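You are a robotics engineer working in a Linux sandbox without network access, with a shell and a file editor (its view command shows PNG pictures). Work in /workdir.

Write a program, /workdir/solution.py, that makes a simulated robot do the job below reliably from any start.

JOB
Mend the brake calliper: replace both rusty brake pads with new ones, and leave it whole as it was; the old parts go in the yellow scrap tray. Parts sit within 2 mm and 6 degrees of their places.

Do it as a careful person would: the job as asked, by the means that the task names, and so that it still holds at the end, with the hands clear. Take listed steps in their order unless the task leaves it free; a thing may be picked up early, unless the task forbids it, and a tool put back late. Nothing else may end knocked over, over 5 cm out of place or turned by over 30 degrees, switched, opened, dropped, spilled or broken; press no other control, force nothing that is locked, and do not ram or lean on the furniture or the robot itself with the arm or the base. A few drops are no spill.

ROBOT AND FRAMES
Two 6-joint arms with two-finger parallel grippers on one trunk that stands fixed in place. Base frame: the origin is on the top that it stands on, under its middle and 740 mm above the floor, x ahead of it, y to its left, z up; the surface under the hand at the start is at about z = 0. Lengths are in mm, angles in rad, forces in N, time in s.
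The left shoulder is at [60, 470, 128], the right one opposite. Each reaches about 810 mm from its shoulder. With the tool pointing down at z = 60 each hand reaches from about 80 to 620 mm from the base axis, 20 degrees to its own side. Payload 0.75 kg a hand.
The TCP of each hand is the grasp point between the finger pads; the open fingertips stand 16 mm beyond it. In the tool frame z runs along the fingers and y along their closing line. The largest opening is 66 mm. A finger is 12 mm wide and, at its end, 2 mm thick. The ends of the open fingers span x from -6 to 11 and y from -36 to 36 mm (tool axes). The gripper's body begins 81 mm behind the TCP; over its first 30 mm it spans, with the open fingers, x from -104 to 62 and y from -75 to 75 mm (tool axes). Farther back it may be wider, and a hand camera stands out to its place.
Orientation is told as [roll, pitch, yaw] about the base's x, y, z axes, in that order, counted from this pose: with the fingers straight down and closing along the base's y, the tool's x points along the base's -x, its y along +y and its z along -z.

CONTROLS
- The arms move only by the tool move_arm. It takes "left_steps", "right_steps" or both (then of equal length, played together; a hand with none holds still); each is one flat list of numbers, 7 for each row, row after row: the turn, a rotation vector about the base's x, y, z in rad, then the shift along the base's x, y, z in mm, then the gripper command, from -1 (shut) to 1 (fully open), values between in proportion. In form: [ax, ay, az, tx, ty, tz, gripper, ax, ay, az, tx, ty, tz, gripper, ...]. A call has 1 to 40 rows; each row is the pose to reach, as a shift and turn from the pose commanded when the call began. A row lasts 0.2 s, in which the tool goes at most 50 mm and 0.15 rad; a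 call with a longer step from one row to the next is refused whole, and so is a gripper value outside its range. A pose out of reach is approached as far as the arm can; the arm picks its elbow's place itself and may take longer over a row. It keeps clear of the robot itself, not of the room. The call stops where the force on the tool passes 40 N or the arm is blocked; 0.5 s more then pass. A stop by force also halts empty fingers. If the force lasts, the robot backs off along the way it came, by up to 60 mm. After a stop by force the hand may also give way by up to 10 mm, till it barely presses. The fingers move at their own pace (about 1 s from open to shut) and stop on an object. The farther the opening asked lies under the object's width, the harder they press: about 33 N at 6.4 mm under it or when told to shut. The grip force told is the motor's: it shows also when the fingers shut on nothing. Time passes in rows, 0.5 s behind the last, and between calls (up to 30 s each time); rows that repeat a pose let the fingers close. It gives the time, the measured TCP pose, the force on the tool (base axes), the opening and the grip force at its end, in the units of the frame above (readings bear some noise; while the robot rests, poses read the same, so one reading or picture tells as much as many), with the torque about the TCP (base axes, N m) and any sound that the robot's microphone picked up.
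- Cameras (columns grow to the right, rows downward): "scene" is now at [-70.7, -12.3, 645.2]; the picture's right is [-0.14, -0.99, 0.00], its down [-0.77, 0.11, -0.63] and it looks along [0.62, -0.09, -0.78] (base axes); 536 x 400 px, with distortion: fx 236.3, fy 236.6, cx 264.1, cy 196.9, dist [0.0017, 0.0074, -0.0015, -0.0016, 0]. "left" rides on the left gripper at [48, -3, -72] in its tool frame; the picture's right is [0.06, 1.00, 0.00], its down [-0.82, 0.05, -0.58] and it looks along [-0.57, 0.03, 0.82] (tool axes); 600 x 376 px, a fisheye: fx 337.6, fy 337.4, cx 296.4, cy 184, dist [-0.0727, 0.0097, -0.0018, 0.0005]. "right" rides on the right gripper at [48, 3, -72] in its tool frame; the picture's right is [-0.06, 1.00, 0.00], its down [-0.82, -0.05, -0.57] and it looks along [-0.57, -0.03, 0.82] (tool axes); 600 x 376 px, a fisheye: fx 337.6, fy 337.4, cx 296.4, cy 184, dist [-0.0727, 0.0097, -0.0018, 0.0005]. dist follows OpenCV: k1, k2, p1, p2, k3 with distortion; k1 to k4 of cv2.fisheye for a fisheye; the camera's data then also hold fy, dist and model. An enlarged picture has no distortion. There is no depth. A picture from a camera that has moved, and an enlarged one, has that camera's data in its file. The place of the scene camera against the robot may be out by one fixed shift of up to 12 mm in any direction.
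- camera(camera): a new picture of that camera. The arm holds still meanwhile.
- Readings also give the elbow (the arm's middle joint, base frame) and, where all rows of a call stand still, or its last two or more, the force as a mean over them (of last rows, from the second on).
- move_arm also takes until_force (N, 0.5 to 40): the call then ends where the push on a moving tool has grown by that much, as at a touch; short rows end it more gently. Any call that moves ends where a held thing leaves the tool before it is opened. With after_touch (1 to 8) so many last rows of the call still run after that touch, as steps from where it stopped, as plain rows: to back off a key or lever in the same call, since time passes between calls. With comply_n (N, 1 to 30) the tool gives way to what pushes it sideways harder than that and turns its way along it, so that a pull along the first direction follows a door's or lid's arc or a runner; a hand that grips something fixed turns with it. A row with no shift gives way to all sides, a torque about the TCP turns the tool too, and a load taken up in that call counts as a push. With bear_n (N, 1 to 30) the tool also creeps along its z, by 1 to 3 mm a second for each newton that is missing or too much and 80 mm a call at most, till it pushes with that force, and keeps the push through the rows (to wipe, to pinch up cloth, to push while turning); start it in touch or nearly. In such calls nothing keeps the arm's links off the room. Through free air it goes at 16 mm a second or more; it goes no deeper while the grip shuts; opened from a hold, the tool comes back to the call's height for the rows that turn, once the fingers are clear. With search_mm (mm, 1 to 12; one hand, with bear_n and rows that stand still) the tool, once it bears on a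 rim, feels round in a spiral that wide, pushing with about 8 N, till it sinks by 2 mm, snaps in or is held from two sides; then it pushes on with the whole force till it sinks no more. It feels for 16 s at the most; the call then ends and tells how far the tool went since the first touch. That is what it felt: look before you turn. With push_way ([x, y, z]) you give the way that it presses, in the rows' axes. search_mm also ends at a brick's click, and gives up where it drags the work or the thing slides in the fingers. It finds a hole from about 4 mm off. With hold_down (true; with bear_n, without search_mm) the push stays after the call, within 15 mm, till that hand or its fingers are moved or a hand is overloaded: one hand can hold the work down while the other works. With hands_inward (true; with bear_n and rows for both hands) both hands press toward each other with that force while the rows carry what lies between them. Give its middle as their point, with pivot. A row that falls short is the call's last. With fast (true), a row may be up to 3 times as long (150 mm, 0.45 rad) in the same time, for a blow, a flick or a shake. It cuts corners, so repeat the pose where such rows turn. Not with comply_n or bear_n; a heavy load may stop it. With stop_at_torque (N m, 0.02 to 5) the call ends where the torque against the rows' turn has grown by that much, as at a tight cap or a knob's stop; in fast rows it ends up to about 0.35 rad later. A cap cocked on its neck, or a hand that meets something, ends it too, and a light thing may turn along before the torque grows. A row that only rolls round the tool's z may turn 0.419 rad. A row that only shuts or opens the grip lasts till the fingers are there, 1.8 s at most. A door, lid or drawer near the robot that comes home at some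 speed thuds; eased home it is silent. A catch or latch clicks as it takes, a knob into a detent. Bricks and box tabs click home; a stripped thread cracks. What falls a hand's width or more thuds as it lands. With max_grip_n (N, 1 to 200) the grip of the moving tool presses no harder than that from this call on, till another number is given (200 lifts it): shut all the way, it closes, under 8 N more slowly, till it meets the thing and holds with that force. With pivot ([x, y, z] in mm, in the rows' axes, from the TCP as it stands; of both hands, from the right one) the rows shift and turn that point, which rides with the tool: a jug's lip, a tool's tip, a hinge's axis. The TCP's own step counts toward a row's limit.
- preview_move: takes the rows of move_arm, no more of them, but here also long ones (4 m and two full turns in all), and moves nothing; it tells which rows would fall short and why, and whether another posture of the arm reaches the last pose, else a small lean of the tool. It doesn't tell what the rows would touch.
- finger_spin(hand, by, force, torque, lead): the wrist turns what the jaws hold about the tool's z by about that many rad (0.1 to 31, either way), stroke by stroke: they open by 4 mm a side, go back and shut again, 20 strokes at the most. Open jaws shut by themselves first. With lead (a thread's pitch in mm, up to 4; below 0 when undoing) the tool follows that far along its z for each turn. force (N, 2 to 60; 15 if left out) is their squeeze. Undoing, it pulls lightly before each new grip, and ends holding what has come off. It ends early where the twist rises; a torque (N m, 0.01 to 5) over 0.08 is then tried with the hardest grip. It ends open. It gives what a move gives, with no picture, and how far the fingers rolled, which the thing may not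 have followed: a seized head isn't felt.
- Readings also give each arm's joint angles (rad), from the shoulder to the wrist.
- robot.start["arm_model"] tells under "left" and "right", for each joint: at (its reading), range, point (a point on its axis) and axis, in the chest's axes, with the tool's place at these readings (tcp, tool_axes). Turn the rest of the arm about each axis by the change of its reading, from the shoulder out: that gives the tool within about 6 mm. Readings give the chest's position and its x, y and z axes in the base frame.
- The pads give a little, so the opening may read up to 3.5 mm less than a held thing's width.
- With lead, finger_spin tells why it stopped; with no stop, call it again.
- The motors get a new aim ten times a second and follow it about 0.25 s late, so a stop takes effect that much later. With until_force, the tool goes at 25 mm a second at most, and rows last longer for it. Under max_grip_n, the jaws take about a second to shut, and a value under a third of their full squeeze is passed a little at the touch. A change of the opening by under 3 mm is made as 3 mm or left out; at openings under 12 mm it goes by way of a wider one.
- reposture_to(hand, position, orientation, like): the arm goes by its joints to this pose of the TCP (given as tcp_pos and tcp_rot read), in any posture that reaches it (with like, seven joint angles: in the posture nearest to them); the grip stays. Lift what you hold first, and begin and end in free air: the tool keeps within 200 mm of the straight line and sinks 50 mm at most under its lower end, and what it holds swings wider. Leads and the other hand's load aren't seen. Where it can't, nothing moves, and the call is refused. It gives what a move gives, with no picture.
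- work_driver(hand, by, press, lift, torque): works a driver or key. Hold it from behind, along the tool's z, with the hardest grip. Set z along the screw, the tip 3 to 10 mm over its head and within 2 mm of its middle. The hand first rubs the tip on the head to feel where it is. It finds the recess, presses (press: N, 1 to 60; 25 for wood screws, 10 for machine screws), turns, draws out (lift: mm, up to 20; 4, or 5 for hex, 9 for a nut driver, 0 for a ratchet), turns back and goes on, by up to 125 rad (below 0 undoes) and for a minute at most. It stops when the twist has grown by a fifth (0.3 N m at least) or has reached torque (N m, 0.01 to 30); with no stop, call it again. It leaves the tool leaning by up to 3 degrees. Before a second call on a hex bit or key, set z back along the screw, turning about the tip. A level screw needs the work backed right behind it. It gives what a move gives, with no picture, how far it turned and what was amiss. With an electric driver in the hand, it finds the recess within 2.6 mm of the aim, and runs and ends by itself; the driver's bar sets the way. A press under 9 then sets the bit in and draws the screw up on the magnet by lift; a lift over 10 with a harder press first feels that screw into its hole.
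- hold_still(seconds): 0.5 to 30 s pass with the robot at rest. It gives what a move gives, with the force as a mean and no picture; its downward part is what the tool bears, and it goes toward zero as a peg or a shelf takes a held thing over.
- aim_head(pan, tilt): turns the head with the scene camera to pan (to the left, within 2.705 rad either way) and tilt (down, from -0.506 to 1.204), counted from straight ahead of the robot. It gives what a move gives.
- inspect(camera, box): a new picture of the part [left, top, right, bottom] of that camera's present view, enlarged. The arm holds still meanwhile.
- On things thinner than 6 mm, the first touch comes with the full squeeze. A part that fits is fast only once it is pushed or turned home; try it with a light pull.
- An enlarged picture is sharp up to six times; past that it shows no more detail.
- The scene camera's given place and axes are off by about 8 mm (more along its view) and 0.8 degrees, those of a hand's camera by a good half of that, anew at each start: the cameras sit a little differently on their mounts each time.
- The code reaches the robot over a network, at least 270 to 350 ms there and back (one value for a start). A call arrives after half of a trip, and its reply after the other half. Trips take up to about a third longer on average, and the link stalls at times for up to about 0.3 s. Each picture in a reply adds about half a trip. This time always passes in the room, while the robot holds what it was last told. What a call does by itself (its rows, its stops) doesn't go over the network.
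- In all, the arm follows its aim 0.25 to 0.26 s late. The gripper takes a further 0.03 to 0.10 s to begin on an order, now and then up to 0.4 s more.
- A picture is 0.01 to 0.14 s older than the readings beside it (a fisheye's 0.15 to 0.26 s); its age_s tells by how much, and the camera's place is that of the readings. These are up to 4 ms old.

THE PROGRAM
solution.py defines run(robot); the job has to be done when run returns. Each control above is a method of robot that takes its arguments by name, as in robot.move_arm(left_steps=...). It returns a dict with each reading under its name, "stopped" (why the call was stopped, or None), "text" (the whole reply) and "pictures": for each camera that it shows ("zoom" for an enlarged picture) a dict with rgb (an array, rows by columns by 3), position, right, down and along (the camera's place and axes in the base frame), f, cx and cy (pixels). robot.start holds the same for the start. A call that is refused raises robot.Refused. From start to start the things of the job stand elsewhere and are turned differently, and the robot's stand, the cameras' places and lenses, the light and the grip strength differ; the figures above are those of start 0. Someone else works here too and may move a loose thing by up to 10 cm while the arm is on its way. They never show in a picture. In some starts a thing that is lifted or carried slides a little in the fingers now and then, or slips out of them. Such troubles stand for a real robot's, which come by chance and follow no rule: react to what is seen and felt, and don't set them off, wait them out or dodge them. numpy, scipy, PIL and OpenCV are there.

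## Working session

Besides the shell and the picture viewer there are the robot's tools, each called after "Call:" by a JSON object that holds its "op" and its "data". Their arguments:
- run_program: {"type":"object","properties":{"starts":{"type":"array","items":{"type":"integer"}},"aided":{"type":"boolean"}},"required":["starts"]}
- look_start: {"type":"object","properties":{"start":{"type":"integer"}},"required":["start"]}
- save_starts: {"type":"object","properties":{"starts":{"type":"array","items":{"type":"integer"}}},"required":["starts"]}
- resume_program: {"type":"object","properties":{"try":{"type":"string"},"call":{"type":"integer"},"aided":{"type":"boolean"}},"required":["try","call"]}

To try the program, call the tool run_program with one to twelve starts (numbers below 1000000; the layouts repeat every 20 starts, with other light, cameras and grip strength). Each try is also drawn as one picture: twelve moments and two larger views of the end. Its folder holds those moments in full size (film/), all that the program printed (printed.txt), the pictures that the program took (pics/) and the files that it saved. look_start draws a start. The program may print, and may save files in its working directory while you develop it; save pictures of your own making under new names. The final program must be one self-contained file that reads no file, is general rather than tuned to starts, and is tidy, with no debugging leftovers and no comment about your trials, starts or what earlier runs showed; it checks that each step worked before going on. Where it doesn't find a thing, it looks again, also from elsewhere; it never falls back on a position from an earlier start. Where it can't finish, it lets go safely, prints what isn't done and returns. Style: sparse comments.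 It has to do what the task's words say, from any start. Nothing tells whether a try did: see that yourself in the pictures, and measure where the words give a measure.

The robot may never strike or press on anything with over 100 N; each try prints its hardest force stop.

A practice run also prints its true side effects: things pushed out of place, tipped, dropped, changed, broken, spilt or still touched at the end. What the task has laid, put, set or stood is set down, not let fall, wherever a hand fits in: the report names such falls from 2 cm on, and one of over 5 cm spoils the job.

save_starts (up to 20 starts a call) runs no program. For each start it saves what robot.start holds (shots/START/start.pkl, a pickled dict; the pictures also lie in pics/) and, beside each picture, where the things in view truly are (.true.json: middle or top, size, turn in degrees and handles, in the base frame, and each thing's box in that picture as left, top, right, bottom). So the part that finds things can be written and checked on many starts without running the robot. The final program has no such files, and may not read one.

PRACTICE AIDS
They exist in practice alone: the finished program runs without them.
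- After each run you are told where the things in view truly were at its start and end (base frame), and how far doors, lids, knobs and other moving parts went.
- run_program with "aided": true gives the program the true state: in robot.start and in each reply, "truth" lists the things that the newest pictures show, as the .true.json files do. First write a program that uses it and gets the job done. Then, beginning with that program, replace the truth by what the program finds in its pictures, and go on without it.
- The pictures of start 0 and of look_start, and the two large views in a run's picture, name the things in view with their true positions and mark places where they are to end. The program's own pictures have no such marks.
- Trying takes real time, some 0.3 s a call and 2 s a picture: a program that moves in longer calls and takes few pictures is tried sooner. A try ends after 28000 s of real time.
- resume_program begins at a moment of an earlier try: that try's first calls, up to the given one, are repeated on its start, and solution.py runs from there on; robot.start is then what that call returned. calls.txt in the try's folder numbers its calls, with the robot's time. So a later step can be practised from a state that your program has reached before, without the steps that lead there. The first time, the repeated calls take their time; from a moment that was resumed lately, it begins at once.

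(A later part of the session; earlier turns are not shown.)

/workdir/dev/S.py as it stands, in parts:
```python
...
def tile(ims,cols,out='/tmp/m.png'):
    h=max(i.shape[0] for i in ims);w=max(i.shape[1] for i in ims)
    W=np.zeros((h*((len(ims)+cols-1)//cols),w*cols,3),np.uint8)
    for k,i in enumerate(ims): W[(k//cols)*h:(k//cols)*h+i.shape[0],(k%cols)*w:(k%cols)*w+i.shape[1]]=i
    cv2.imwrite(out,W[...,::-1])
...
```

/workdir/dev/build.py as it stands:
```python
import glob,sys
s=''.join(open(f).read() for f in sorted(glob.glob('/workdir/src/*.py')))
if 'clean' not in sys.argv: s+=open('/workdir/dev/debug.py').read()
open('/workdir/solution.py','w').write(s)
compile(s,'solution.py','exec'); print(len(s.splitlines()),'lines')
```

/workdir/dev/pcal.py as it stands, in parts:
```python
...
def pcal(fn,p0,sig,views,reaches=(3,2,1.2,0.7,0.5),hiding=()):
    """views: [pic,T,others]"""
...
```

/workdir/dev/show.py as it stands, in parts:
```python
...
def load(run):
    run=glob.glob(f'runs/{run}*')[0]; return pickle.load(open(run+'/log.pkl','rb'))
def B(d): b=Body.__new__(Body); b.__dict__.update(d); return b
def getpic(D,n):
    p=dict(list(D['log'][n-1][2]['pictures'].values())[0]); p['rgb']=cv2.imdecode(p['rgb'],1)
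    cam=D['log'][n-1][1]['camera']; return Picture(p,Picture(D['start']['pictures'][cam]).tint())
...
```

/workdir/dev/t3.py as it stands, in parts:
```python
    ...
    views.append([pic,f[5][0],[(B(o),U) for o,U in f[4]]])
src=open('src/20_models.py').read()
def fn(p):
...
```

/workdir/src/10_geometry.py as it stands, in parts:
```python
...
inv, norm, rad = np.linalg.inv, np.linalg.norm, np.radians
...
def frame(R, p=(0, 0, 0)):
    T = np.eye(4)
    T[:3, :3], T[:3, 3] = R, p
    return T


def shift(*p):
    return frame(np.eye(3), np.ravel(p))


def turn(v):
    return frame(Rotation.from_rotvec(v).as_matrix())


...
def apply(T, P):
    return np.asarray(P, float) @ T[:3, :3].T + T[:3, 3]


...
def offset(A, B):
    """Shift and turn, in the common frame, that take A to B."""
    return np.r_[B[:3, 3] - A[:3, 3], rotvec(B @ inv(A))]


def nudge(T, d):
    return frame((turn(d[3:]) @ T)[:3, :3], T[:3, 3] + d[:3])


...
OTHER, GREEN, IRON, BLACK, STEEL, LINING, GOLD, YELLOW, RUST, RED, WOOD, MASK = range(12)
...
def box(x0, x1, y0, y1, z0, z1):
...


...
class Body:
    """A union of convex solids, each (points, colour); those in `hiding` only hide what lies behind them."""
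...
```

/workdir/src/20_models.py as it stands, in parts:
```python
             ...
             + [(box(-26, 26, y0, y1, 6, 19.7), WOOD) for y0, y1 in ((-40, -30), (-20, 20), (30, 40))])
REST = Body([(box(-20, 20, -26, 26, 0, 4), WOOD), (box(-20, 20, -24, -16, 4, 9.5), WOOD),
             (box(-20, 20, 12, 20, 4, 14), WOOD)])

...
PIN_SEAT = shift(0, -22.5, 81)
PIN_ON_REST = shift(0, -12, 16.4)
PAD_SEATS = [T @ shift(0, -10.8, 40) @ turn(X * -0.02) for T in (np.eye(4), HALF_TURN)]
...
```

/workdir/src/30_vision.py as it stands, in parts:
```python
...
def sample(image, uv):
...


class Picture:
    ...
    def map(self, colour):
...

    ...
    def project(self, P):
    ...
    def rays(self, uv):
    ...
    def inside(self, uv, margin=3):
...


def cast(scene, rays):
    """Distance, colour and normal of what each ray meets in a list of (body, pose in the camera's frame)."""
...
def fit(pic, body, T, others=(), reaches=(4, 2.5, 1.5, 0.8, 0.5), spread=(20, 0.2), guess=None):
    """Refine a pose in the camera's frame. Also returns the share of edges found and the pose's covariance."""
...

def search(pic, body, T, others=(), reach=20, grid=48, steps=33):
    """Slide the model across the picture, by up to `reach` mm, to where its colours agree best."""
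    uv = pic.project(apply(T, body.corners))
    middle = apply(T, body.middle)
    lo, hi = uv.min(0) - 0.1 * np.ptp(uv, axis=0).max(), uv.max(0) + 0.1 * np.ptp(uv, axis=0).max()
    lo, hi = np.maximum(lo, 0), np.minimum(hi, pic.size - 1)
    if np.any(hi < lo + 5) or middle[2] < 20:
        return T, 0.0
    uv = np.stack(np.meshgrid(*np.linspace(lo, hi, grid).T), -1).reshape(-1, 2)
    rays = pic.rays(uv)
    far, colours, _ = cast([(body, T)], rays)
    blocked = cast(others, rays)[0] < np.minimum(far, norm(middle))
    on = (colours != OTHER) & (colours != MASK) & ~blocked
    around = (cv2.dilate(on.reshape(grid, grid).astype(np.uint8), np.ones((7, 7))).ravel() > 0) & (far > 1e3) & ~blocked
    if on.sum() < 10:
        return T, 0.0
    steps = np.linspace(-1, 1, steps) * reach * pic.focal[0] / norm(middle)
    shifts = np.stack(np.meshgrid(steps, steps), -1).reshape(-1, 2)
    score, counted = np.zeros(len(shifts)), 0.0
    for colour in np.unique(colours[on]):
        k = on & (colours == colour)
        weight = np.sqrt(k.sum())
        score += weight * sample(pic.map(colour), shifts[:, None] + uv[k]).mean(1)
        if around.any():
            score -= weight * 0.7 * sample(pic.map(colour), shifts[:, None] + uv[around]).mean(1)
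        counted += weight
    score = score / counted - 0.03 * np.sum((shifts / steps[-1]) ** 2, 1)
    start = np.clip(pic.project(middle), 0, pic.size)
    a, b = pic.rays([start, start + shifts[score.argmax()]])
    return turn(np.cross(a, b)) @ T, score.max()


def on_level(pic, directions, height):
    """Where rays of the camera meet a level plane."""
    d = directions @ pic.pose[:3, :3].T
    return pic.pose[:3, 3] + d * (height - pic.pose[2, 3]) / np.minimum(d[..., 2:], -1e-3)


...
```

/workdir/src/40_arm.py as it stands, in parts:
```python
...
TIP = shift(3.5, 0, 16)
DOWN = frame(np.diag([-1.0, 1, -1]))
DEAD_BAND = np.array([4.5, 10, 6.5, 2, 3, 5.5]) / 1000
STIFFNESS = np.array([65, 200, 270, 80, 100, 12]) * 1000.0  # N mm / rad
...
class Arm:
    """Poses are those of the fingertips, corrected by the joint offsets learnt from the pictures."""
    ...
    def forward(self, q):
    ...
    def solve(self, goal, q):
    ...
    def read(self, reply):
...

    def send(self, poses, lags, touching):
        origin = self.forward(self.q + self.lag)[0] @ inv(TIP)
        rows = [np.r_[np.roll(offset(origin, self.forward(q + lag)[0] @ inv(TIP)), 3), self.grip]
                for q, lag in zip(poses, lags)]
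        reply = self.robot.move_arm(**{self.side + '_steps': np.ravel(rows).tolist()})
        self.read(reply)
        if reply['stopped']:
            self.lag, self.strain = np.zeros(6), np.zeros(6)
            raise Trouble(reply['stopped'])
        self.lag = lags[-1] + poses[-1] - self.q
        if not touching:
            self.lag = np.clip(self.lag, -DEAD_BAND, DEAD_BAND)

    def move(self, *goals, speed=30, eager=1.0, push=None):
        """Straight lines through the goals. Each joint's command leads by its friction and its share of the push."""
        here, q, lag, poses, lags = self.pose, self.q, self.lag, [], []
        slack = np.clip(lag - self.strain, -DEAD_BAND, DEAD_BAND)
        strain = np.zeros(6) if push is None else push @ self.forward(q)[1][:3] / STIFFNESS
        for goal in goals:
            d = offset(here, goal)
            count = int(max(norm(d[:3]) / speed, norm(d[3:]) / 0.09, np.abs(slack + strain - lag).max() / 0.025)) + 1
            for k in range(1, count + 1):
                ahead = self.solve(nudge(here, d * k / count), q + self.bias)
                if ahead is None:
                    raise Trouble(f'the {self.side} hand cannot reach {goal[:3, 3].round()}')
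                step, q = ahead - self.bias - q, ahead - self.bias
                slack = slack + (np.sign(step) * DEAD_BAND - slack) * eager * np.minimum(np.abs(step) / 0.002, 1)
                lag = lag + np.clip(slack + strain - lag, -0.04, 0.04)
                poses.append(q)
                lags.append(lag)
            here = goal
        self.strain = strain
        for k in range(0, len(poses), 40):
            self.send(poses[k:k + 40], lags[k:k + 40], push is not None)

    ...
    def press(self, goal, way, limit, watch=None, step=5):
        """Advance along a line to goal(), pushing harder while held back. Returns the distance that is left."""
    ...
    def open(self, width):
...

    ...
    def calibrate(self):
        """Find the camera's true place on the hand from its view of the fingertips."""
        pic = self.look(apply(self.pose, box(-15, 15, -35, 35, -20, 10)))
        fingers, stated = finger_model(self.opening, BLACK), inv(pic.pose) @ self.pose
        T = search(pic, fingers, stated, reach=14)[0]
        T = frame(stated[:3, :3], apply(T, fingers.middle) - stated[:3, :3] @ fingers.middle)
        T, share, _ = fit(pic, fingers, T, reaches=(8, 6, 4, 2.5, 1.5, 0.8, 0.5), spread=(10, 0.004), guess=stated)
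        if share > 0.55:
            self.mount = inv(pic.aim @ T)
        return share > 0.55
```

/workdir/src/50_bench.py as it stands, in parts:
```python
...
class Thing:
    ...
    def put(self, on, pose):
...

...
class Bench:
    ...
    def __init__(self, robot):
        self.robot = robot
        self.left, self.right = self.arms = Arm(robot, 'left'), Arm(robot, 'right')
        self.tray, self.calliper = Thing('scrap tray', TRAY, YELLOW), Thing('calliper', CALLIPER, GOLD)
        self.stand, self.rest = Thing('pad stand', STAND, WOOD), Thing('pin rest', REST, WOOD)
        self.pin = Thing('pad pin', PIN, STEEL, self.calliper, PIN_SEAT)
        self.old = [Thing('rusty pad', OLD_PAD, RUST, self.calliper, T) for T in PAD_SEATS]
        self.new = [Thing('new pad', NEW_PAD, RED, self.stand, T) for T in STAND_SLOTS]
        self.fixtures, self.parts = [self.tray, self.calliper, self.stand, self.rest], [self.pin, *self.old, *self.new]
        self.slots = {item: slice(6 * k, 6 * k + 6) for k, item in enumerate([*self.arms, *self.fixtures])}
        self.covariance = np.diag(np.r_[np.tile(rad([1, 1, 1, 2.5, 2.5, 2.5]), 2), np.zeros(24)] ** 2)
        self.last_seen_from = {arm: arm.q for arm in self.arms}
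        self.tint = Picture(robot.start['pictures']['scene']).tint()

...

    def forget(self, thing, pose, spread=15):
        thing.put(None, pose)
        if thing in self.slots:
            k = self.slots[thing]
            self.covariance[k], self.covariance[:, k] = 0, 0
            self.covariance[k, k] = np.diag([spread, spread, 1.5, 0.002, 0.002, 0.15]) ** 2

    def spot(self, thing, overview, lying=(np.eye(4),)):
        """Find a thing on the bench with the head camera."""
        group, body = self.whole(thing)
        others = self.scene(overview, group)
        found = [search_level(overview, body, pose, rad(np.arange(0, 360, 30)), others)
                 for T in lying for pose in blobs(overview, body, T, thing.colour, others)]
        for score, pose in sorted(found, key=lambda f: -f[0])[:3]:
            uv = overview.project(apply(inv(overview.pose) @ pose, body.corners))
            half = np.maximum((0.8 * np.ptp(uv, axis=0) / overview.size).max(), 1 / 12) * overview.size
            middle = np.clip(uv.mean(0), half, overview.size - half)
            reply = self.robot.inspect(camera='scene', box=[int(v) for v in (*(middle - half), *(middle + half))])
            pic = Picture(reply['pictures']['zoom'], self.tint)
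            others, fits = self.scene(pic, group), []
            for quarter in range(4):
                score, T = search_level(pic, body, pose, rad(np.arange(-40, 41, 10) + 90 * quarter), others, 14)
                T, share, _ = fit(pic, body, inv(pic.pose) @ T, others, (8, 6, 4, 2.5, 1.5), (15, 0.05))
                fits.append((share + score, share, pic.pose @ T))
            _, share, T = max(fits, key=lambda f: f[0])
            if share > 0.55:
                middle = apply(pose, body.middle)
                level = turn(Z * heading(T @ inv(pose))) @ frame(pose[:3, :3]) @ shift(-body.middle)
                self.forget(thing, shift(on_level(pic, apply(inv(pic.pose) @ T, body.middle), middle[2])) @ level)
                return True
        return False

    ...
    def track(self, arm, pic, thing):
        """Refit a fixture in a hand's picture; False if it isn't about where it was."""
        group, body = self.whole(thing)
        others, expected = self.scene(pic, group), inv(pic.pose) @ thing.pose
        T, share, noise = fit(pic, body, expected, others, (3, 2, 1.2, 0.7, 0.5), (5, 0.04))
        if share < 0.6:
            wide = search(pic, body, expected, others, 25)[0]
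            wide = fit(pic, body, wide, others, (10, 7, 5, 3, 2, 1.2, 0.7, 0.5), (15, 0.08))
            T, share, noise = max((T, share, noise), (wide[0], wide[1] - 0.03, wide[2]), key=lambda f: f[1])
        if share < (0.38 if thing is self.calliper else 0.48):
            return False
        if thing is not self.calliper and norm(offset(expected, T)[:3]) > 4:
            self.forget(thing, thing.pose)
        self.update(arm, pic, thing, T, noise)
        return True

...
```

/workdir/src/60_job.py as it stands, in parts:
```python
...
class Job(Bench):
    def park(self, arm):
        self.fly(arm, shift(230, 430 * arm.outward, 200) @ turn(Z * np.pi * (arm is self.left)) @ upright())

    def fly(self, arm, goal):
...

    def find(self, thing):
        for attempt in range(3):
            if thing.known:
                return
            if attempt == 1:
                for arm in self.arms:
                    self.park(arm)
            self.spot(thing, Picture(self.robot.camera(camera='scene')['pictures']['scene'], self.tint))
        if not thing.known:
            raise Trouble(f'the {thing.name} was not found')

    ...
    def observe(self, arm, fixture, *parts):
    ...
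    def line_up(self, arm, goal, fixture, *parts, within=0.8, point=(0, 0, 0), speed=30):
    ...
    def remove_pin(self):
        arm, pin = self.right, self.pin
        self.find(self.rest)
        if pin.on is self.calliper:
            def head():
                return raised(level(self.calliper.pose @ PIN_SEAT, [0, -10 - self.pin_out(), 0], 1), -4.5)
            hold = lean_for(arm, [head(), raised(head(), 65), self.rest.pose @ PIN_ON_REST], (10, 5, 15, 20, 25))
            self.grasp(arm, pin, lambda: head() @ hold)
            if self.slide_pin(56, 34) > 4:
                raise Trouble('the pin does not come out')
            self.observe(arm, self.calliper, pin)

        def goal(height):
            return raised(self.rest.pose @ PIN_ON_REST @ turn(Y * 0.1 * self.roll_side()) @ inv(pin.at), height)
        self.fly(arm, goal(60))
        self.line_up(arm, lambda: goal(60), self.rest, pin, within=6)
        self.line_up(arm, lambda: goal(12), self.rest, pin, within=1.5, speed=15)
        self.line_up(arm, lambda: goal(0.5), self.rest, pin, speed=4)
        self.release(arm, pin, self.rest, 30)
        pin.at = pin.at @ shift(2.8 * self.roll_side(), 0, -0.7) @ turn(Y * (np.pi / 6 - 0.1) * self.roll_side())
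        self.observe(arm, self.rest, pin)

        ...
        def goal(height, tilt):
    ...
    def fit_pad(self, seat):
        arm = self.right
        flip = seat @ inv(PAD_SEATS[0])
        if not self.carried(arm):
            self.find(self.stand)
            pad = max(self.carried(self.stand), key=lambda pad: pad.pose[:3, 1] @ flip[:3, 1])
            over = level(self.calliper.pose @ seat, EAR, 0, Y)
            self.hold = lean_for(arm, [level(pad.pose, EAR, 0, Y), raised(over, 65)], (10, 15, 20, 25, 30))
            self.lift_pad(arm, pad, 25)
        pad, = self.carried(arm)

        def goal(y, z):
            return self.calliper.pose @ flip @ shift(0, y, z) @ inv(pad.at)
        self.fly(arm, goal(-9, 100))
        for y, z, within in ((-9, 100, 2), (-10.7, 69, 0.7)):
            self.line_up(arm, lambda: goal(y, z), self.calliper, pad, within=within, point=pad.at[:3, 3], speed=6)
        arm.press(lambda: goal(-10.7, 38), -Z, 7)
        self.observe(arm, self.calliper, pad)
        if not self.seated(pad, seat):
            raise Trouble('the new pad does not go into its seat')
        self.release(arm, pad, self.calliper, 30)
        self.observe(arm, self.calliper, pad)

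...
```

View /tmp/m.png

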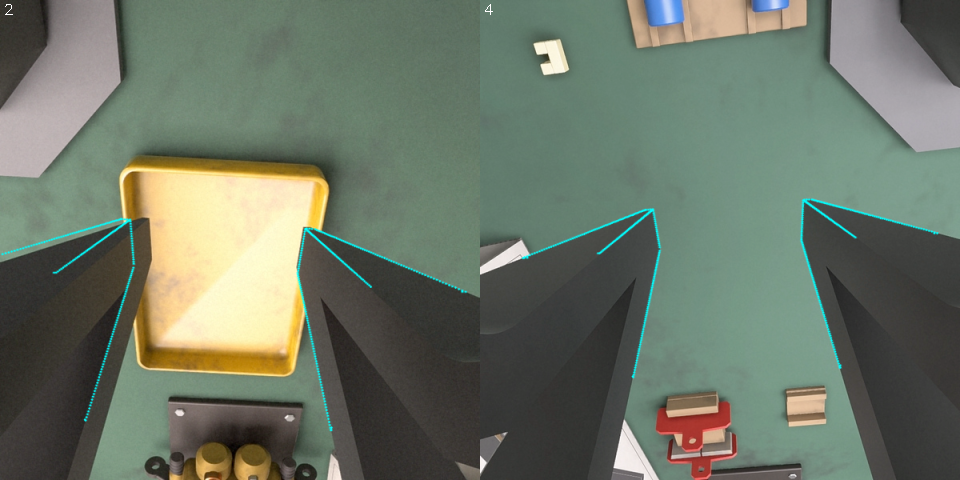

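```bash
cd /workdir && cat > dev/t11.py <<'E'
from show import *
class R: pass
for run in sys.argv[1:]:
  D=load(run); r=R(); r.start=D['start']
  for side in('left','right'):
    a=Arm(r,side); C=a.forward(a.q)[0]@inv(TIP); rec=[]; qc=a.q
    for n,k,rep in D['log']:
        if n=='move_arm' and side+'_steps' in k:
            row=np.array(k[side+'_steps'][-7:]); C=nudge(C,np.r_[row[3:6],row[:3]]); q0=a.q; a.read(rep)
            if rep['stopped']: C=a.forward(a.q)[0]@inv(TIP); continue
            qc=a.solve(C@TIP,a.q)
            if qc is not None: rec.append((a.q,a.q-q0,qc-a.q,norm(a.force),a.force[2]))
    out=[]
    for j in range(6):
        d=[];last=None
        for q,dq,lag,F,Fz in rec:
            if abs(dq[j])>0.003 and Fz<7 and (F<12 or side=='left'):
                if last is not None and np.sign(dq[j])!=last[1] and np.abs(q-last[0]).max()<0.12: d.append((lag[j]-last[2])*np.sign(dq[j])/2)
                last=(q,np.sign(dq[j]),lag[j])
        out.append(f'{np.median(d)*1e3:5.1f}±{np.std(d)*1e3:3.1f}({len(d)})' if d else '   -   ')
    print(run,side[0],*out)
E
python3 dev/t11.py 009 010_start0 010_start3 010_start9 010_start12
cat > dev/t12.py <<'E'
from show import *
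from pcal import pcal
vs=[]
for run in('009','010_start0','010_start3','010_start12'):
  D=load(run); c=0
  for f in D['fits']:
    if f[1] in('track','spot') and len(f[2]['solids'])==3 and f[5][1]>0.62 and (c:=c+1)%3==1:
        vs.append([getpic(D,f[0]),f[5][0],[(B(o),U) for o,U in f[4]]])
print(len(vs))
def g(p): return [(box(-p['x'],p['x'],-26,26,0,p['b']),WOOD),(box(-p['x1'],p['x1'],p['a0'],p['a1'],p['b'],p['h0']),WOOD),(box(-p['x1'],p['x1'],p['b0'],p['b1'],p['b'],p['h1']),WOOD)]
pcal(g,dict(x=20,x1=20,b=4,a0=-24,a1=-16,h0=10,b0=12,b1=20,h1=14),1.5,vs[:16],(1.5,1.2,.8,.5))
E
python3 dev/t12.py; grep -h -A1 "pin rest" runs/010_start{0,3}/printed.txt | grep "pad pin" | cut -c1-140
```

```text
009 l   4.7±1.0(2)  11.9±9.6(7)   5.0±6.0(8)   0.7±1.1(5)   1.0±2.1(8)   5.4±2.6(6)
009 r   5.5±0.8(6)  10.3±3.6(23)   5.2±2.8(19)   0.3±1.7(34)   0.0±2.2(32)   3.0±3.1(29)
010_start0 l   3.9±0.4(2)   1.1±6.0(3)   2.7±4.0(16)   0.9±1.2(9)  -0.8±2.9(17)   2.5±1.8(13)
010_start0 r   4.6±3.4(14)   8.2±4.0(34)   6.6±2.5(24)   0.2±2.4(42)   0.4±2.1(37)   3.0±3.5(41)
010_start3 l   1.2±3.1(2)  12.8±5.9(9)   5.0±3.2(10)  -0.4±1.0(8)   0.2±2.8(16)   3.4±2.1(6)
010_start3 r   3.7±2.0(10)   6.7±3.4(32)   8.0±2.9(25)  -0.8±2.1(24)   0.8±1.8(30)   2.5±3.4(34)
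010_start9 l    -       -       -       -       -       -   
010_start9 r   1.4±0.5(2)   0.7±0.0(1)   2.4±2.2(3)   0.7±1.2(5)  -0.7±3.1(7)   2.3±2.6(4)
010_start12 l    -       -       -       -       -       -   
010_start12 r   2.7±9.9(8)   9.6±4.0(7)   7.9±2.3(11)   0.2±2.7(12)   2.0±2.6(17)   2.4±2.2(14)
22
{'x': 19.94, 'x1': 20.02, 'b': 2.91, 'a0': -23.52, 'a1': -15.53, 'h0': 8.22, 'b0': 12.49, 'b1': 20.53, 'h1': 11.71} 0.28 11174
   58 pad pin True 0.72 at [ 14.6 -10.2  77.3] [ 0.7  5.6 -1.2] in hand [0.5 9.9 3.5] [-10.5   0.1  -0. ]
   61 pad pin True 0.79 at [  0.7 -13.   75.7] [-0.1  5.5 -0.1] in hand [-0.  10.5  3. ] [-10.2  -0.1   0.2]
   66 pad pin True 0.79 at [ -1.  -10.1  26.6] [ 0.8  5.7 -0. ] in hand [ 0.6 12.6  0.8] [-9.5 -0.3  0.1]
   69 pad pin True 0.70 at [ -0.6 -12.7  28.8] [ 0.2  5.7 -0.2] in hand [ 1.3 12.   1.1] [-9.7 -0.4 -0. ]
   82 pad pin True 0.81 at [  0.5 -14.2  77.7] [-0.8  5.9 -0.3] in hand [ 0.5 11.   2. ] [-9.8 -0.1  0.1]
   85 pad pin True 0.73 at [ -0.1 -10.2  27. ] [ 1.1  5.7 -0.1] in hand [ 1.1 12.6  0.3] [-9.1 -0.2  0.1]
   89 pad pin True 0.79 at [ -0.6 -13.1  28.9] [-0.4  5.6  0.2] in hand [ 0.7 12.9  0.7] [-9.2 -0.2  0.1]
   102 pad pin True 0.84 at [  0.8 -13.6  77.3] [-0.4  5.5 -0.2] in hand [ 0.2 12.2  0.9] [-9.1 -0.3  0.1]
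   105 pad pin True 0.78 at [ -1.5 -11.   28.1] [0.3 6.3 0.2] in hand [ 0.5 12.6  0. ] [-9.  -0.1  0.1]
   114 pad pin True 0.69 at [ -0.2 -11.3  17.4] [ 0.3  5.5 -0.2] in hand [ 0.4 12.6  0.7] [-9.  -0.5  0.1]
   118 pad pin True 0.75 at [  2.6 -11.7  17.1] [ 0.3 29.7  1.2]
   295 pad pin True 0.76 at [  2.8 -11.   17.3] [ 0.3 29.8  1.3]
   300 pad pin True 0.76 at [  2.6 -11.9  17.3] [ 0.4 29.8  1.2]
   305 pad pin True 0.74 at [  2.3 -12.3  17.3] [ 0.4 29.7  1.3]
   308 pad pin True 0.71 at [  2.7 -12.1  17.1] [ 0.5 29.6  1.3] in hand [ 0.5 10.8  1.5] [-9.1 29.6 -2.4]
   56 pad pin True 0.69 at [ 14.3 -13.5  85.1] [ 3.  -6.  -1.1] in hand [-0.2  9.3  3.9] [-10.3   0.    0.2]
   59 pad pin True 0.62 at [ 1.5 -7.5 72.2] [-0.9 -5.9 -0.1] in hand [ 0.1 10.1  3.7] [-10.2  -0.1   0.2]
   63 pad pin True 0.68 at [ 0.1 -9.6 27.1] [ 0.4 -5.6  0.1] in hand [ 0.2 11.   2.6] [-9.7 -0.   0.2]
   66 pad pin True 0.66 at [ 0.5 -9.7 28.4] [ 0.9 -5.7 -0.1] in hand [ 0.4 12.2  1.2] [-9.2  0.   0.3]
   69 pad pin True 0.66 at [ -0.2 -12.6  27.9] [-0.  -5.8 -0. ] in hand [ 0.6 11.4  1.1] [-9.5 -0.1  0.3]
   75 pad pin True 0.77 at [ -0.7 -13.8  17.6] [ 0.4 -5.7 -0. ] in hand [ 0.2 10.9  3. ] [-9. -0. -0.]
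   78 pad pin True 0.75 at [ -0.7 -13.2  18. ] [-0.1 -5.8  0.1] in hand [ 0.1 10.4  3.8] [-9.2  0.   0. ]
   90 pad pin True 0.61 at [ -0.  -10.9  75.3] [-0.2 -5.9 -0.6] in hand [ 0.1 10.1  2.1] [-8.9 -0.3  0. ]
   95 pad pin True 0.67 at [ 0.3 -9.4 27.5] [ 0.5 -5.4 -0.2] in hand [ 0.7 12.8  1.8] [-8.2 -0.1  0.1]
   99 pad pin True 0.68 at [ -0.7 -12.8  28.3] [-0.2 -6.  -0.2] in hand [ 0.5 12.1  1.1] [-8.3 -0.2  0.1]
   103 pad pin True 0.76 at [ -0.1 -12.   18.1] [ 0.2 -5.9 -0. ] in hand [ 0.6 11.5  1.8] [-8.3 -0.4  0.1]
   107 pad pin True 0.70 at [ -3.  -12.4  16.6] [  0.7 -29.5  -0.9]
   279 pad pin True 0.72 at [ -3.  -12.3  16.7] [ -2.6 -29.9  -0.3]
   285 pad pin True 0.74 at [ -2.9 -12.8  16.7] [ -3.1 -30.   -0.1]
   291 pad pin True 0.67 at [ -3.  -13.2  16.7] [ -2.  -29.9  -0.4]
   294 pad pin True 0.64 at [ -1.9 -13.3  17. ] [ -1.  -29.8  -0.8] in hand [ 0.4 10.5  1.4] [-11.  -29.8   3. ]
```

```bash
cd /workdir && cat > dev/t13.py <<'E'
from show import *
class R: pass
np.set_printoptions(precision=1)
run=sys.argv[1]; D=load(run); r=R(); r.start=D['start']; side='right'
a=Arm(r,side); C=a.forward(a.q)[0]@inv(TIP); qc0=a.q
for i,(n,k,rep) in enumerate(D['log'],1):
    if n=='move_arm' and side+'_steps' in k:
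        row=np.array(k[side+'_steps'][-7:]); C=nudge(C,np.r_[row[3:6],row[:3]]); q0=a.q; a.read(rep)
        if rep['stopped']: C=a.forward(a.q)[0]@inv(TIP); continue
        qc=a.solve(C@TIP,a.q)
        if int(sys.argv[2])<=i<=int(sys.argv[3]): print(i,len(k[side+'_steps'])//7,'cmd',' '.join(f'{v:6.1f}' for v in(qc-qc0)*1e3),' went',' '.join(f'{v:6.1f}' for v in(a.q-q0)*1e3),' lag',' '.join(f'{v:5.1f}' for v in(qc-a.q)*1e3))
        qc0=qc
E
python3 dev/t13.py 010_start3 205 268; python3 - <<'E'
import json,glob
for t in json.load(open(glob.glob('/workdir/shots/0/**/*scene*.true.json',recursive=True)[0]))['things']:
    if t['name'] in('pin rest','pad stand'): print(t)
E
```

```text
205 10 cmd  313.8  404.1 -687.6    7.0  364.8 -121.3  went  312.5  408.4 -685.7    4.8  355.6 -110.1  lag   1.9  -0.1 -15.9  -0.7   6.5 -10.4
206 2 cmd   -3.5  -22.2  -12.9   -1.6    5.8    9.8  went   -0.2    0.1  -13.2    4.0   11.8   -5.7  lag  -1.4 -22.5 -15.6  -6.3   0.4   5.1
207 2 cmd   -1.4  -22.2   12.2   -4.8   -7.4    8.2  went   -0.2  -21.2   -0.8   -2.8   -3.9   -0.7  lag  -2.7 -23.5  -2.6  -8.4  -3.1  14.0
208 1 cmd   -0.7   -1.7   10.8   -2.1   -3.4    9.0  went   -0.7   -4.7    6.9   -1.3   -4.1    8.8  lag  -2.6 -20.5   1.2  -9.1  -2.4  14.2
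209 1 cmd    0.7    9.6    4.1   -0.6    1.2    0.1  went   -0.7   -1.9    8.0   -1.8   -5.3    4.9  lag  -1.1  -9.0  -2.7  -7.9   4.1   9.3
211 1 cmd   13.9   17.6  -23.0   -0.0    3.4    7.1  went    4.7    5.5   -5.1   -1.0    1.8    4.9  lag   8.0   3.1 -20.5  -6.9   5.8  11.5
212 1 cmd    4.9    7.1   -9.3    1.9    1.8   -9.5  went    7.3    7.3   -9.0   -1.2    1.4    2.6  lag   5.7   2.9 -20.9  -3.7   6.1  -0.6
214 6 cmd   -7.0   28.3   82.8    3.7 -101.5   -5.5  went   -0.7   27.6   63.1    8.1  -92.1  -11.5  lag  -0.7   3.6  -1.2  -8.2  -3.3   5.4
215 1 cmd   -1.8    2.8    3.9   -4.6   -2.9   10.0  went   -0.2    2.8    7.1   -2.0   -7.3    0.7  lag  -2.2   3.6  -4.4 -10.8   1.1  14.7
216 1 cmd   -1.3    0.3   -9.2   -2.5    5.4    4.7  went   -1.2    0.9   -1.2   -7.7    0.9   10.7  lag  -2.4   3.0 -12.4  -5.6   5.6   8.6
217 1 cmd   -0.2   -4.0   -2.9    5.3    3.4   -8.0  went   -0.0    0.1    0.1    6.3    4.5   -0.7  lag  -2.6  -1.2 -15.4  -6.7   4.5   1.3
218 1 cmd   -0.2   -3.8   -2.2   -1.7   -2.2   -5.4  went    0.6   -0.3    0.5   -1.7   -1.7   -0.7  lag  -3.3  -4.7 -18.1  -6.7   4.0  -3.5
219 1 cmd   -0.8   -2.3   -2.7    0.8    0.8   -4.7  went   -0.4   -0.3   -0.2    1.3   -1.7   -7.8  lag  -3.7  -6.7 -20.6  -7.2   6.5  -0.4
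221 1 cmd   -1.6   -1.2   -3.6    3.8    3.2    2.8  went   -2.3   -0.1    0.1    2.9    0.9    1.5  lag  -2.9  -7.8 -24.2  -6.4   8.8   0.9
222 1 cmd    3.1   -0.4   -3.6   -1.8    2.2   -2.8  went   -0.5    0.7   -4.3   -0.4    5.4   -1.5  lag   0.6  -8.9 -23.5  -7.8   5.5  -0.4
224 3 cmd    5.7   17.5   23.4   -4.6  -21.3    7.7  went   -0.3    7.1    3.6    0.4  -14.9   -4.0  lag   6.7   1.5  -3.6 -12.8  -1.0  11.3
225 4 cmd    1.2    5.2    9.2   -0.1  -11.5    2.1  went    0.5    2.1   10.8   -1.5  -13.1    3.5  lag   7.3   4.6  -5.2 -11.4   0.6  10.0
226 3 cmd   -0.0    6.2    9.2    0.2  -12.0   -0.2  went    1.1   10.1    5.7   -1.0   -9.7    1.7  lag   6.2   0.7  -1.7 -10.2  -1.6   8.1
227 3 cmd   -0.0    1.3   10.9    0.1  -18.0   -0.7  went   -0.3   -0.7    9.4    1.3  -12.6   -2.4  lag   6.5   2.7  -0.2 -11.4  -7.0   9.8
228 3 cmd    0.0   10.4    7.2    0.2   -6.7    0.4  went   -0.1    6.7   14.3   -0.9  -19.0    0.8  lag   6.6   6.4  -7.3 -10.3   5.3   9.4
229 3 cmd   -0.0    4.9   11.4    0.1  -20.9   -0.3  went    0.2    6.5    9.7   -0.1  -16.2   -1.4  lag   6.5   4.9  -5.6 -10.1   0.7  10.4
230 3 cmd   -0.0    5.9    9.6    0.1  -16.2   -0.3  went    0.1    0.5    1.0   -1.0   -5.9    0.8  lag   6.4  10.2   3.0  -9.0  -9.7   9.4
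231 3 cmd    0.0    7.9    5.0    2.1   -0.5    0.1  went   -0.7   -3.0    4.7    1.4   -6.5   -0.1  lag   7.1  21.1   3.3  -8.3  -3.7   9.5
232 1 cmd   -1.8  -19.6  -11.5   -0.4    6.2   -1.2  went    0.3    0.2   -0.3   -0.0    0.1    0.3  lag   5.0   1.3  -7.9  -8.7   2.3   8.0
234 2 cmd   -0.0    0.0   -0.0    0.0    0.0   -0.0  went    0.1   -1.2    2.1   -1.0   -5.3    0.9  lag   4.9   2.5 -10.0  -7.7   7.6   7.1
235 4 cmd    0.0  -50.1  -75.9   -1.2   99.0    1.6  went    0.9  -28.9  -66.3   -2.3   99.4   -0.3  lag   4.1 -18.7 -19.6  -6.6   7.2   9.1
237 12 cmd -347.9 -632.5  747.7    6.9 -145.4   67.8  went -347.6 -670.1  726.3    5.4 -123.3   74.1  lag   3.7  18.9   1.8  -5.1 -14.9   2.8
238 1 cmd   -1.1   23.1   18.1    2.8  -30.9   -6.3  went   -0.4   22.1   21.2   -1.0  -39.5   -2.0  lag   3.1  19.9  -1.4  -1.3  -6.3  -1.5
240 3 cmd   -1.8   53.0   70.8    5.4 -116.8   -7.1  went   -0.9   57.3   71.3    8.7 -115.1  -12.8  lag   2.2  15.7  -1.9  -4.7  -8.1   4.2
241 1 cmd   -0.9  -16.9  -10.8   -4.1    5.4   10.1  went    1.6   -5.8   -1.3   -2.3    3.9    5.1  lag  -0.3   4.6 -11.4  -6.4  -6.5   9.2
243 5 cmd   -3.9   69.0   56.5    4.6 -103.7  -14.0  went   -3.8   56.5   46.9   -0.8 -104.4   -3.3  lag  -0.4  17.1  -1.8  -1.0  -5.8  -1.5
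244 1 cmd   -0.1  -16.6  -10.7    2.8    5.8   -1.5  went   -0.0   -4.9   -0.2   11.2    1.7   -7.8  lag  -0.4   5.4 -12.2  -9.5  -1.7   4.8
245 1 cmd   -0.1    9.3   -2.2   -8.3    4.5    9.0  went   -0.6   -0.7    0.1   -4.6    4.8   -1.5  lag   0.1  15.4 -14.5 -13.2  -2.0  15.4
247 2 cmd   -0.0    0.0    0.0    0.0    0.0   -0.0  went   -0.9    1.3   -0.5   -4.4   -1.4    4.2  lag   0.9  14.1 -13.9  -8.8  -0.6  11.2
249 6 cmd    0.1  -40.3  -20.0   -1.2   45.7    1.7  went    2.9  -28.6  -14.8   -5.8   46.9   10.8  lag  -1.9   2.4 -19.1  -4.3  -1.8   2.1
250 7 cmd   -0.5  -22.0  -20.0    3.1   40.2   -9.7  went   -3.9  -25.7  -18.4    6.1   40.1  -18.3  lag   1.5   6.1 -20.8  -7.2  -1.7  10.8
251 6 cmd    4.2  -21.0  -21.9   -4.7   42.7   12.2  went    0.5  -16.7  -24.3   -1.8   45.1    7.6  lag   5.1   1.8 -18.4 -10.1  -4.1  15.4
252 1 cmd    0.0    0.9    4.9    2.0    0.2   -5.2  went    0.0   -3.1    0.9   -1.4   -2.1    1.1  lag   5.1   5.8 -14.4  -6.8  -1.7   9.1
253 11 cmd  325.8  479.5 -679.9   36.4  175.5 -120.2  went  328.3  487.4 -685.6   29.5  172.8 -105.5  lag   2.6  -2.1  -8.6   0.1   1.0  -5.6
254 2 cmd   -7.0  -19.9  -12.9    2.5    5.8    8.3  went   -0.1   -5.0   -2.1    8.4    2.2   -1.6  lag  -4.3 -17.0 -19.5  -5.8   4.6   4.4
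255 2 cmd   -1.8  -13.8   -4.4   -6.0    1.9    3.3  went   -2.6  -12.8   -7.1    0.2    1.9   -2.6  lag  -3.5 -18.0 -16.8 -12.0   4.5  10.3
257 6 cmd    5.7   41.7   91.4   -4.7 -110.0   -4.2  went    0.6   16.9   83.3  -13.0 -108.3    3.9  lag   1.6   6.7  -8.6  -3.6   2.9   2.2
258 1 cmd    1.8    7.7  -11.4    8.9    5.6   -6.3  went   -1.3   10.1   -0.2    8.6    6.2   -4.8  lag   4.7   4.4 -19.7  -3.4   2.3   0.7
259 1 cmd    2.1  -12.6   -4.7    0.2   -4.1    0.1  went    0.4    1.0   -4.6    7.8   -0.5   -3.4  lag   6.4  -9.2 -19.8 -11.0  -1.3   4.3
260 1 cmd    1.7   -4.7    0.4   -7.6   -1.4    6.2  went    1.2   -0.8   -1.1   -9.9   -1.2   -0.3  lag   6.9 -13.2 -18.3  -8.7  -1.5  10.8
261 1 cmd    0.6   -2.6    4.1    2.9   -0.1    4.1  went    1.8    0.2   -1.3   -0.9    1.1    4.2  lag   5.8 -16.0 -12.9  -4.9  -2.7  10.7
263 3 cmd   -4.9   16.8   22.4    2.6  -23.1    0.9  went    1.0    0.7   14.8    3.6  -26.9    2.6  lag  -0.2   0.1  -5.4  -5.8   1.2   9.0
264 4 cmd   -3.6   10.9    9.2   -0.5  -12.1  -10.4  went   -0.6    4.6    9.4    0.3  -10.9   -1.0  lag  -3.2   6.4  -5.6  -6.5  -0.1  -0.4
265 3 cmd   -0.5    6.3    9.5    0.2  -14.1   -2.2  went    0.3    7.4   11.0    0.1  -18.4    0.1  lag  -4.0   5.3  -7.1  -6.4   4.3  -2.7
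266 3 cmd   -0.0    6.2   10.5    1.5  -18.7   -1.3  went    0.5    8.5    4.7   -1.6   -9.4    1.1  lag  -4.4   3.0  -1.3  -3.3  -5.0  -5.0
267 3 cmd   -0.0    6.8    9.1    1.6  -14.4   -1.0  went   -1.4    2.0   14.1    3.2  -19.6   -3.2  lag  -3.0   7.8  -6.4  -4.9   0.2  -2.8
268 3 cmd   -0.0    7.0    8.7    0.7  -13.9   -1.1  went    0.2   10.3    4.9   -0.7  -13.3    0.4  lag  -3.2   4.5  -2.6  -3.6  -0.4  -4.2
{'name': 'pad stand', 'centre': [245.0, -296.0, 10.0], 'size': [80.0, 52.0, 20.0], 'yaw': -99.0, 'tilt': 0, 'foot_top_z': [0.0, 20.0], 'box': [327, 228, 358, 247]}
{'name': 'pin rest', 'centre': [175.0, -256.0, 7.0], 'size': [52.0, 40.0, 14.0], 'yaw': -90.0, 'tilt': 0, 'foot_top_z': [0.0, 14.0], 'box': [325, 254, 346, 270]}
```

```bash
cd /workdir && python3 - <<'E'
def sub(p,*pairs):
    s=open(p).read()
    for a,b in pairs:
        assert a in s,(p,a)
        s=s.replace(a,b)
    open(p,'w').write(s)
open('dev/sub.py','w').write('''def sub(p,*pairs):
    s=open(p).read()
    for a,b in pairs:
        assert a in s,(p,a)
        s=s.replace(a,b)
    open(p,'w').write(s)
def between(p,a,b,new):
    s=open(p).read(); i=s.index(a); j=s.index(b,i) if b else len(s); open(p,'w').write(s[:i]+new+s[j:])
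''')
from dev.sub import between
sub('src/20_models.py',("""REST = Body([(box(-20, 20, -26, 26, 0, 4), WOOD), (box(-20, 20, -24, -16, 4, 9.5), WOOD),
             (box(-20, 20, 12, 20, 4, 14), WOOD)])""","""REST = Body([(box(-20, 20, -26, 26, 0, 4), WOOD), (box(-20, 20, -23.7, -15.7, 4, 10.5), WOOD),
             (box(-20, 20, 12.3, 20.3, 4, 14), WOOD)])"""),("shift(0, -12, 16.4)","shift(0, -12, 17.4)"))
between('src/30_vision.py','def search(','def on_level','''def search(pic, body, T, others=(), reach=20, grid=48, steps=33):
    """Slide the model across the picture, by up to `reach` mm, to where its colours agree best."""
    def lattice(margin):
        ends = uv.min(0) - margin, uv.max(0) + margin
        return np.stack(np.meshgrid(*np.linspace(*np.clip(ends, -0.15 * pic.size, 1.15 * pic.size), grid).T), -1)

    uv, middle = pic.project(apply(T, body.corners)), apply(T, body.middle)
    border, pixels = 0.1 * np.ptp(uv, axis=0).max(), reach * pic.focal[0] / norm(middle)
    points, window = lattice(border).reshape(-1, 2), lattice(border + pixels)
    far, colours, _ = cast([(body, T)], pic.rays(points))
    on = (colours != OTHER) & (colours != MASK)
    around = (cv2.dilate(on.reshape(grid, grid).astype(np.uint8), np.ones((7, 7))).ravel() > 0) & (far > 1e3)
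    if on.sum() < 10 or middle[2] < 20 or np.any(window[-1, -1] < window[0, 0] + 5):
        return T, -1.0
    free = (cast(others, pic.rays(window.reshape(-1, 2)))[0] > np.median(far[on])).reshape(grid, grid)
    free = np.float32(free & pic.inside(window, 0))
    steps = np.linspace(-pixels, pixels, steps)
    shifts = np.stack(np.meshgrid(steps, steps), -1).reshape(-1, 2)

    def agreement(colour, k):
        at = shifts[:, None] + points[k]
        seen = sample(free, (at - window[0, 0]) / (window[1, 1] - window[0, 0]))
        return np.mean(seen * (sample(pic.map(colour), at) - 0.35), 1) if k.any() else 0

    weights = {colour: np.sqrt(np.sum(colours == colour)) for colour in np.unique(colours[on])}
    score = sum(w * (agreement(c, colours == c) - 0.7 * agreement(c, around)) for c, w in weights.items())
    score = score / sum(weights.values()) - 0.02 * np.sum((shifts / pixels) ** 2, 1)
    start = np.clip(pic.project(middle), 0, pic.size)
    a, b = pic.rays([start, start + shifts[score.argmax()]])
    return turn(np.cross(a, b)) @ T, score.max()


''')
sub('src/30_vision.py',("        at = shifts[:, None] + points[k]\n","        at = shifts[:, None] + points[k | (k.sum() == 0)]\n"))
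sub('src/30_vision.py',("        at = shifts[:, None] + points[k | (k.sum() == 0)]\n","        if not k.any():\n            return 0\n        at = shifts[:, None] + points[k]\n"),(" - 0.35), 1) if k.any() else 0"," - 0.35), 1)"))
sub('src/40_arm.py',("[4.5, 10, 6.5, 2, 3, 5.5]","[4.5, 8.5, 6.8, 0.7, 0.7, 3.5]"),
("def send(self, poses, lags, touching):","def send(self, poses, lags, learn):"),
("""        if not touching:
            self.lag = np.clip(self.lag, -DEAD_BAND, DEAD_BAND)
""","""        self.lag += learn * (np.clip(self.lag, -DEAD_BAND, DEAD_BAND) - self.lag)
"""),
("""        for k in range(0, len(poses), 40):
            self.send(poses[k:k + 40], lags[k:k + 40], push is not None)""","""        # A miss in free air is sag, and is made up for from then on; after a short move it is partly scatter.
        learn = 0 if push is not None else 1 if np.abs(q - self.q).max() > 0.15 else 0.6
        for k in range(0, len(poses), 40):
            self.send(poses[k:k + 40], lags[k:k + 40], learn)"""))
between('src/40_arm.py',"        T = search(pic, fingers",None,'''        fits = []
        for scale in (0.92, 1, 1.08):
            T = shift(apply(stated, fingers.middle) * (scale - 1)) @ stated
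            T = search(pic, fingers, T, reach=14)[0]
            T = frame(stated[:3, :3], apply(T, fingers.middle) - stated[:3, :3] @ fingers.middle)
            fits.append(fit(pic, fingers, T, (), (4, 2.5, 1.5, 0.8, 0.5), (10, 0.004), guess=stated))
        T, share, _ = max(fits, key=lambda f: f[1])
        if share > 0.62:
            self.mount = inv(pic.aim @ T)
        return share > 0.62


''')
sub('src/50_bench.py',("""        self.slots = {item: slice(6 * k, 6 * k + 6) for k, item in enumerate([*self.arms, *self.fixtures])}
        self.covariance = np.diag(np.r_[np.tile(rad([1, 1, 1, 2.5, 2.5, 2.5]), 2), np.zeros(24)] ** 2)
""","""        self.head_error = Thing('head camera', None, None, at=np.eye(4))
        self.slots = {item: slice(6 * k, 6 * k + 6)
                      for k, item in enumerate([*self.arms, self.head_error, *self.fixtures])}
        self.covariance = np.diag(np.r_[np.tile(rad([1, 1, 1, 2.5, 2.5, 2.5]), 2), 15, 15, np.zeros(28)] ** 2)
"""),
("""    def forget(self, thing, pose, spread=15):
        thing.put(None, pose)
        if thing in self.slots:
            k = self.slots[thing]
            self.covariance[k], self.covariance[:, k] = 0, 0
            self.covariance[k, k] = np.diag([spread, spread, 1.5, 0.002, 0.002, 0.15]) ** 2
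""","""    def place(self, thing, pose, by_head=False):
        \"\"\"Start afresh with a thing; a place from the head camera shares that camera's error.\"\"\"
        thing.put(None, self.head_error.at @ pose if by_head else pose)
        if thing in self.slots:
            k, head, C = self.slots[thing], self.slots[self.head_error], self.covariance
            C[k] = C[head] * by_head
            C[:, k] = C[:, head] * by_head
            C[k, k] += np.diag([6 if by_head else 30] * 2 + [1.5, 0.002, 0.002, 0.15]) ** 2
"""),
("self.forget(thing, shift(on_level(pic, apply(inv(pic.pose) @ T, body.middle), middle[2])) @ level)","self.place(thing, shift(on_level(pic, apply(inv(pic.pose) @ T, body.middle), middle[2])) @ level, True)"),
("""        if thing is not self.calliper and norm(offset(expected, T)[:3]) > 4:
            self.forget(thing, thing.pose)""","""        if thing is not self.calliper and norm(offset(expected, T)[:3]) > 4:
            self.place(thing, thing.pose)"""))
E
cat > dev/t14.py <<'E'
from show import *
for run in sys.argv[1:]:
    D=load(run)
    class R:
        start=D['start']
        def inspect(s,**k): return {'pictures':{'zoom':getpic(D,s.n).data}}
    r=R()
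    for side,n in(('left',2),('right',4)):
        a=Arm(r,side); a.read(D['log'][n-2][2]); r.n=n; sh=[]; _f=fit
        import S; S.fit=lambda *x,**k:(lambda o:(sh.append(round(float(o[1]),2)),o)[1])(_f(*x,**k))
        ok=a.calibrate(); S.fit=_f; print(run,side,ok,sh,(inv(a.stated_mount)@a.mount)[:3,3])
    seen=set(); out=[]
    for f in D['fits']:
        if f[1]=='track' and f[0] not in seen:
            seen.add(f[0])
            if f[5][1]>0.4: continue
            pic=getpic(D,f[0]); b=B(f[2]); oth=[(B(o),U) for o,U in f[4]]
            w=search(pic,b,f[3],oth,25)[0]; T,sh,_=fit(pic,b,w,oth,(10,7,5,3,2,1.2,.7,.5),(15,.08)); T2,sh2,_=fit(pic,b,w,oth,(4,3,2,1.2,.7,.5),(15,.08))
            out.append(f"{f[0]}:{max(g[5][1] for g in D['fits'] if g[0]==f[0] and g[1]=='track'):.2f}>{sh:.2f}/{sh2:.2f}({norm((T-f[3])[:3,3]):.0f})")
    print('  ',*out)
E
python3 dev/t14.py 010_start0 010_start3 010_start9 010_start12
```

```text
010_start0 left True [0.83, 0.83, 0.83] [ 3.51 -3.13  5.28]
010_start0 right True [0.74, 0.74, 0.74] [ 1.24 -5.4   7.37]
   16:0.53>0.52/0.52(17) 57:0.69>0.69/0.69(16) 121:0.58>0.58/0.58(9) 146:0.96>0.96/0.96(14) 193:0.77>0.77/0.76(18)
010_start3 left True [0.72, 0.72, 0.72] [4.   5.55 0.65]
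010_start3 right True [0.92, 0.92, 0.92] [ 5.24 -3.19 -5.67]
   15:0.65>0.64/0.63(13) 55:0.53>0.53/0.53(14) 112:0.57>0.58/0.58(12) 134:0.76>0.57/0.58(17) 177:0.77>0.77/0.77(12) 189:0.83>0.83/0.83(9) 210:0.69>0.70/0.70(5) 278:0.73>0.73/0.74(5)
010_start9 left True [0.66, 0.66, 0.66] [ 2.44 -0.23  1.91]
010_start9 right True [0.84, 0.84, 0.84] [-1.32  3.07  1.03]
   16:0.57>0.57/0.57(18) 64:0.23>0.71/0.71(26) 71:0.23>0.72/0.72(26) 78:0.23>0.72/0.39(26) 85:0.22>0.70/0.70(26) 92:0.22>0.71/0.52(25)
010_start12 left True [0.84, 0.84, 0.84] [3.35 0.61 1.9 ]
010_start12 right True [0.8, 0.8, 0.8] [-2.86 -2.04  3.8 ]
   16:0.71>0.71/0.71(14) 59:0.84>0.83/0.83(17)
```

```bash
cd /workdir && python3 - <<'E'
from dev.sub import *
sub('src/60_job.py',("""        self.fly(arm, goal(60))
        self.line_up(arm, lambda: goal(60), self.rest, pin, within=6)
        self.line_up(arm, lambda: goal(12), self.rest, pin, within=1.5, speed=15)
        self.line_up(arm, lambda: goal(0.5), self.rest, pin, speed=4)
""","""        self.fly(arm, shift(Y * 20) @ goal(70))
        self.observe(arm, self.rest, pin)
        self.line_up(arm, lambda: goal(30), self.rest, pin, within=4, speed=20)
        self.line_up(arm, lambda: goal(6), self.rest, pin, within=1.2, speed=6)
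        arm.press(lambda: goal(0), -Z, 3, step=3)
"""),
("""            self.park(arm)
            arm.calibrate()
""","""            for aside in (0, 50, -50):
                self.park(arm, aside)
                if arm.calibrate():
                    break
"""),
("def park(self, arm):","def park(self, arm, aside=0):"),("shift(230, 430 * arm.outward, 200)","shift(230, (430 + aside) * arm.outward, 200)"),
("for y, z, within in ((-9, 100, 2), (-10.7, 69, 0.7)):","for y, z, within in ((-9, 100, 2.5), (-10.5, 71, 0.8)):"),
("arm.press(lambda: goal(-10.7, 38), -Z, 7)","arm.press(lambda: goal(-10.6, 38), -Z, 7)"))
E
python3 dev/build.py
```

```text
1077 lines
```

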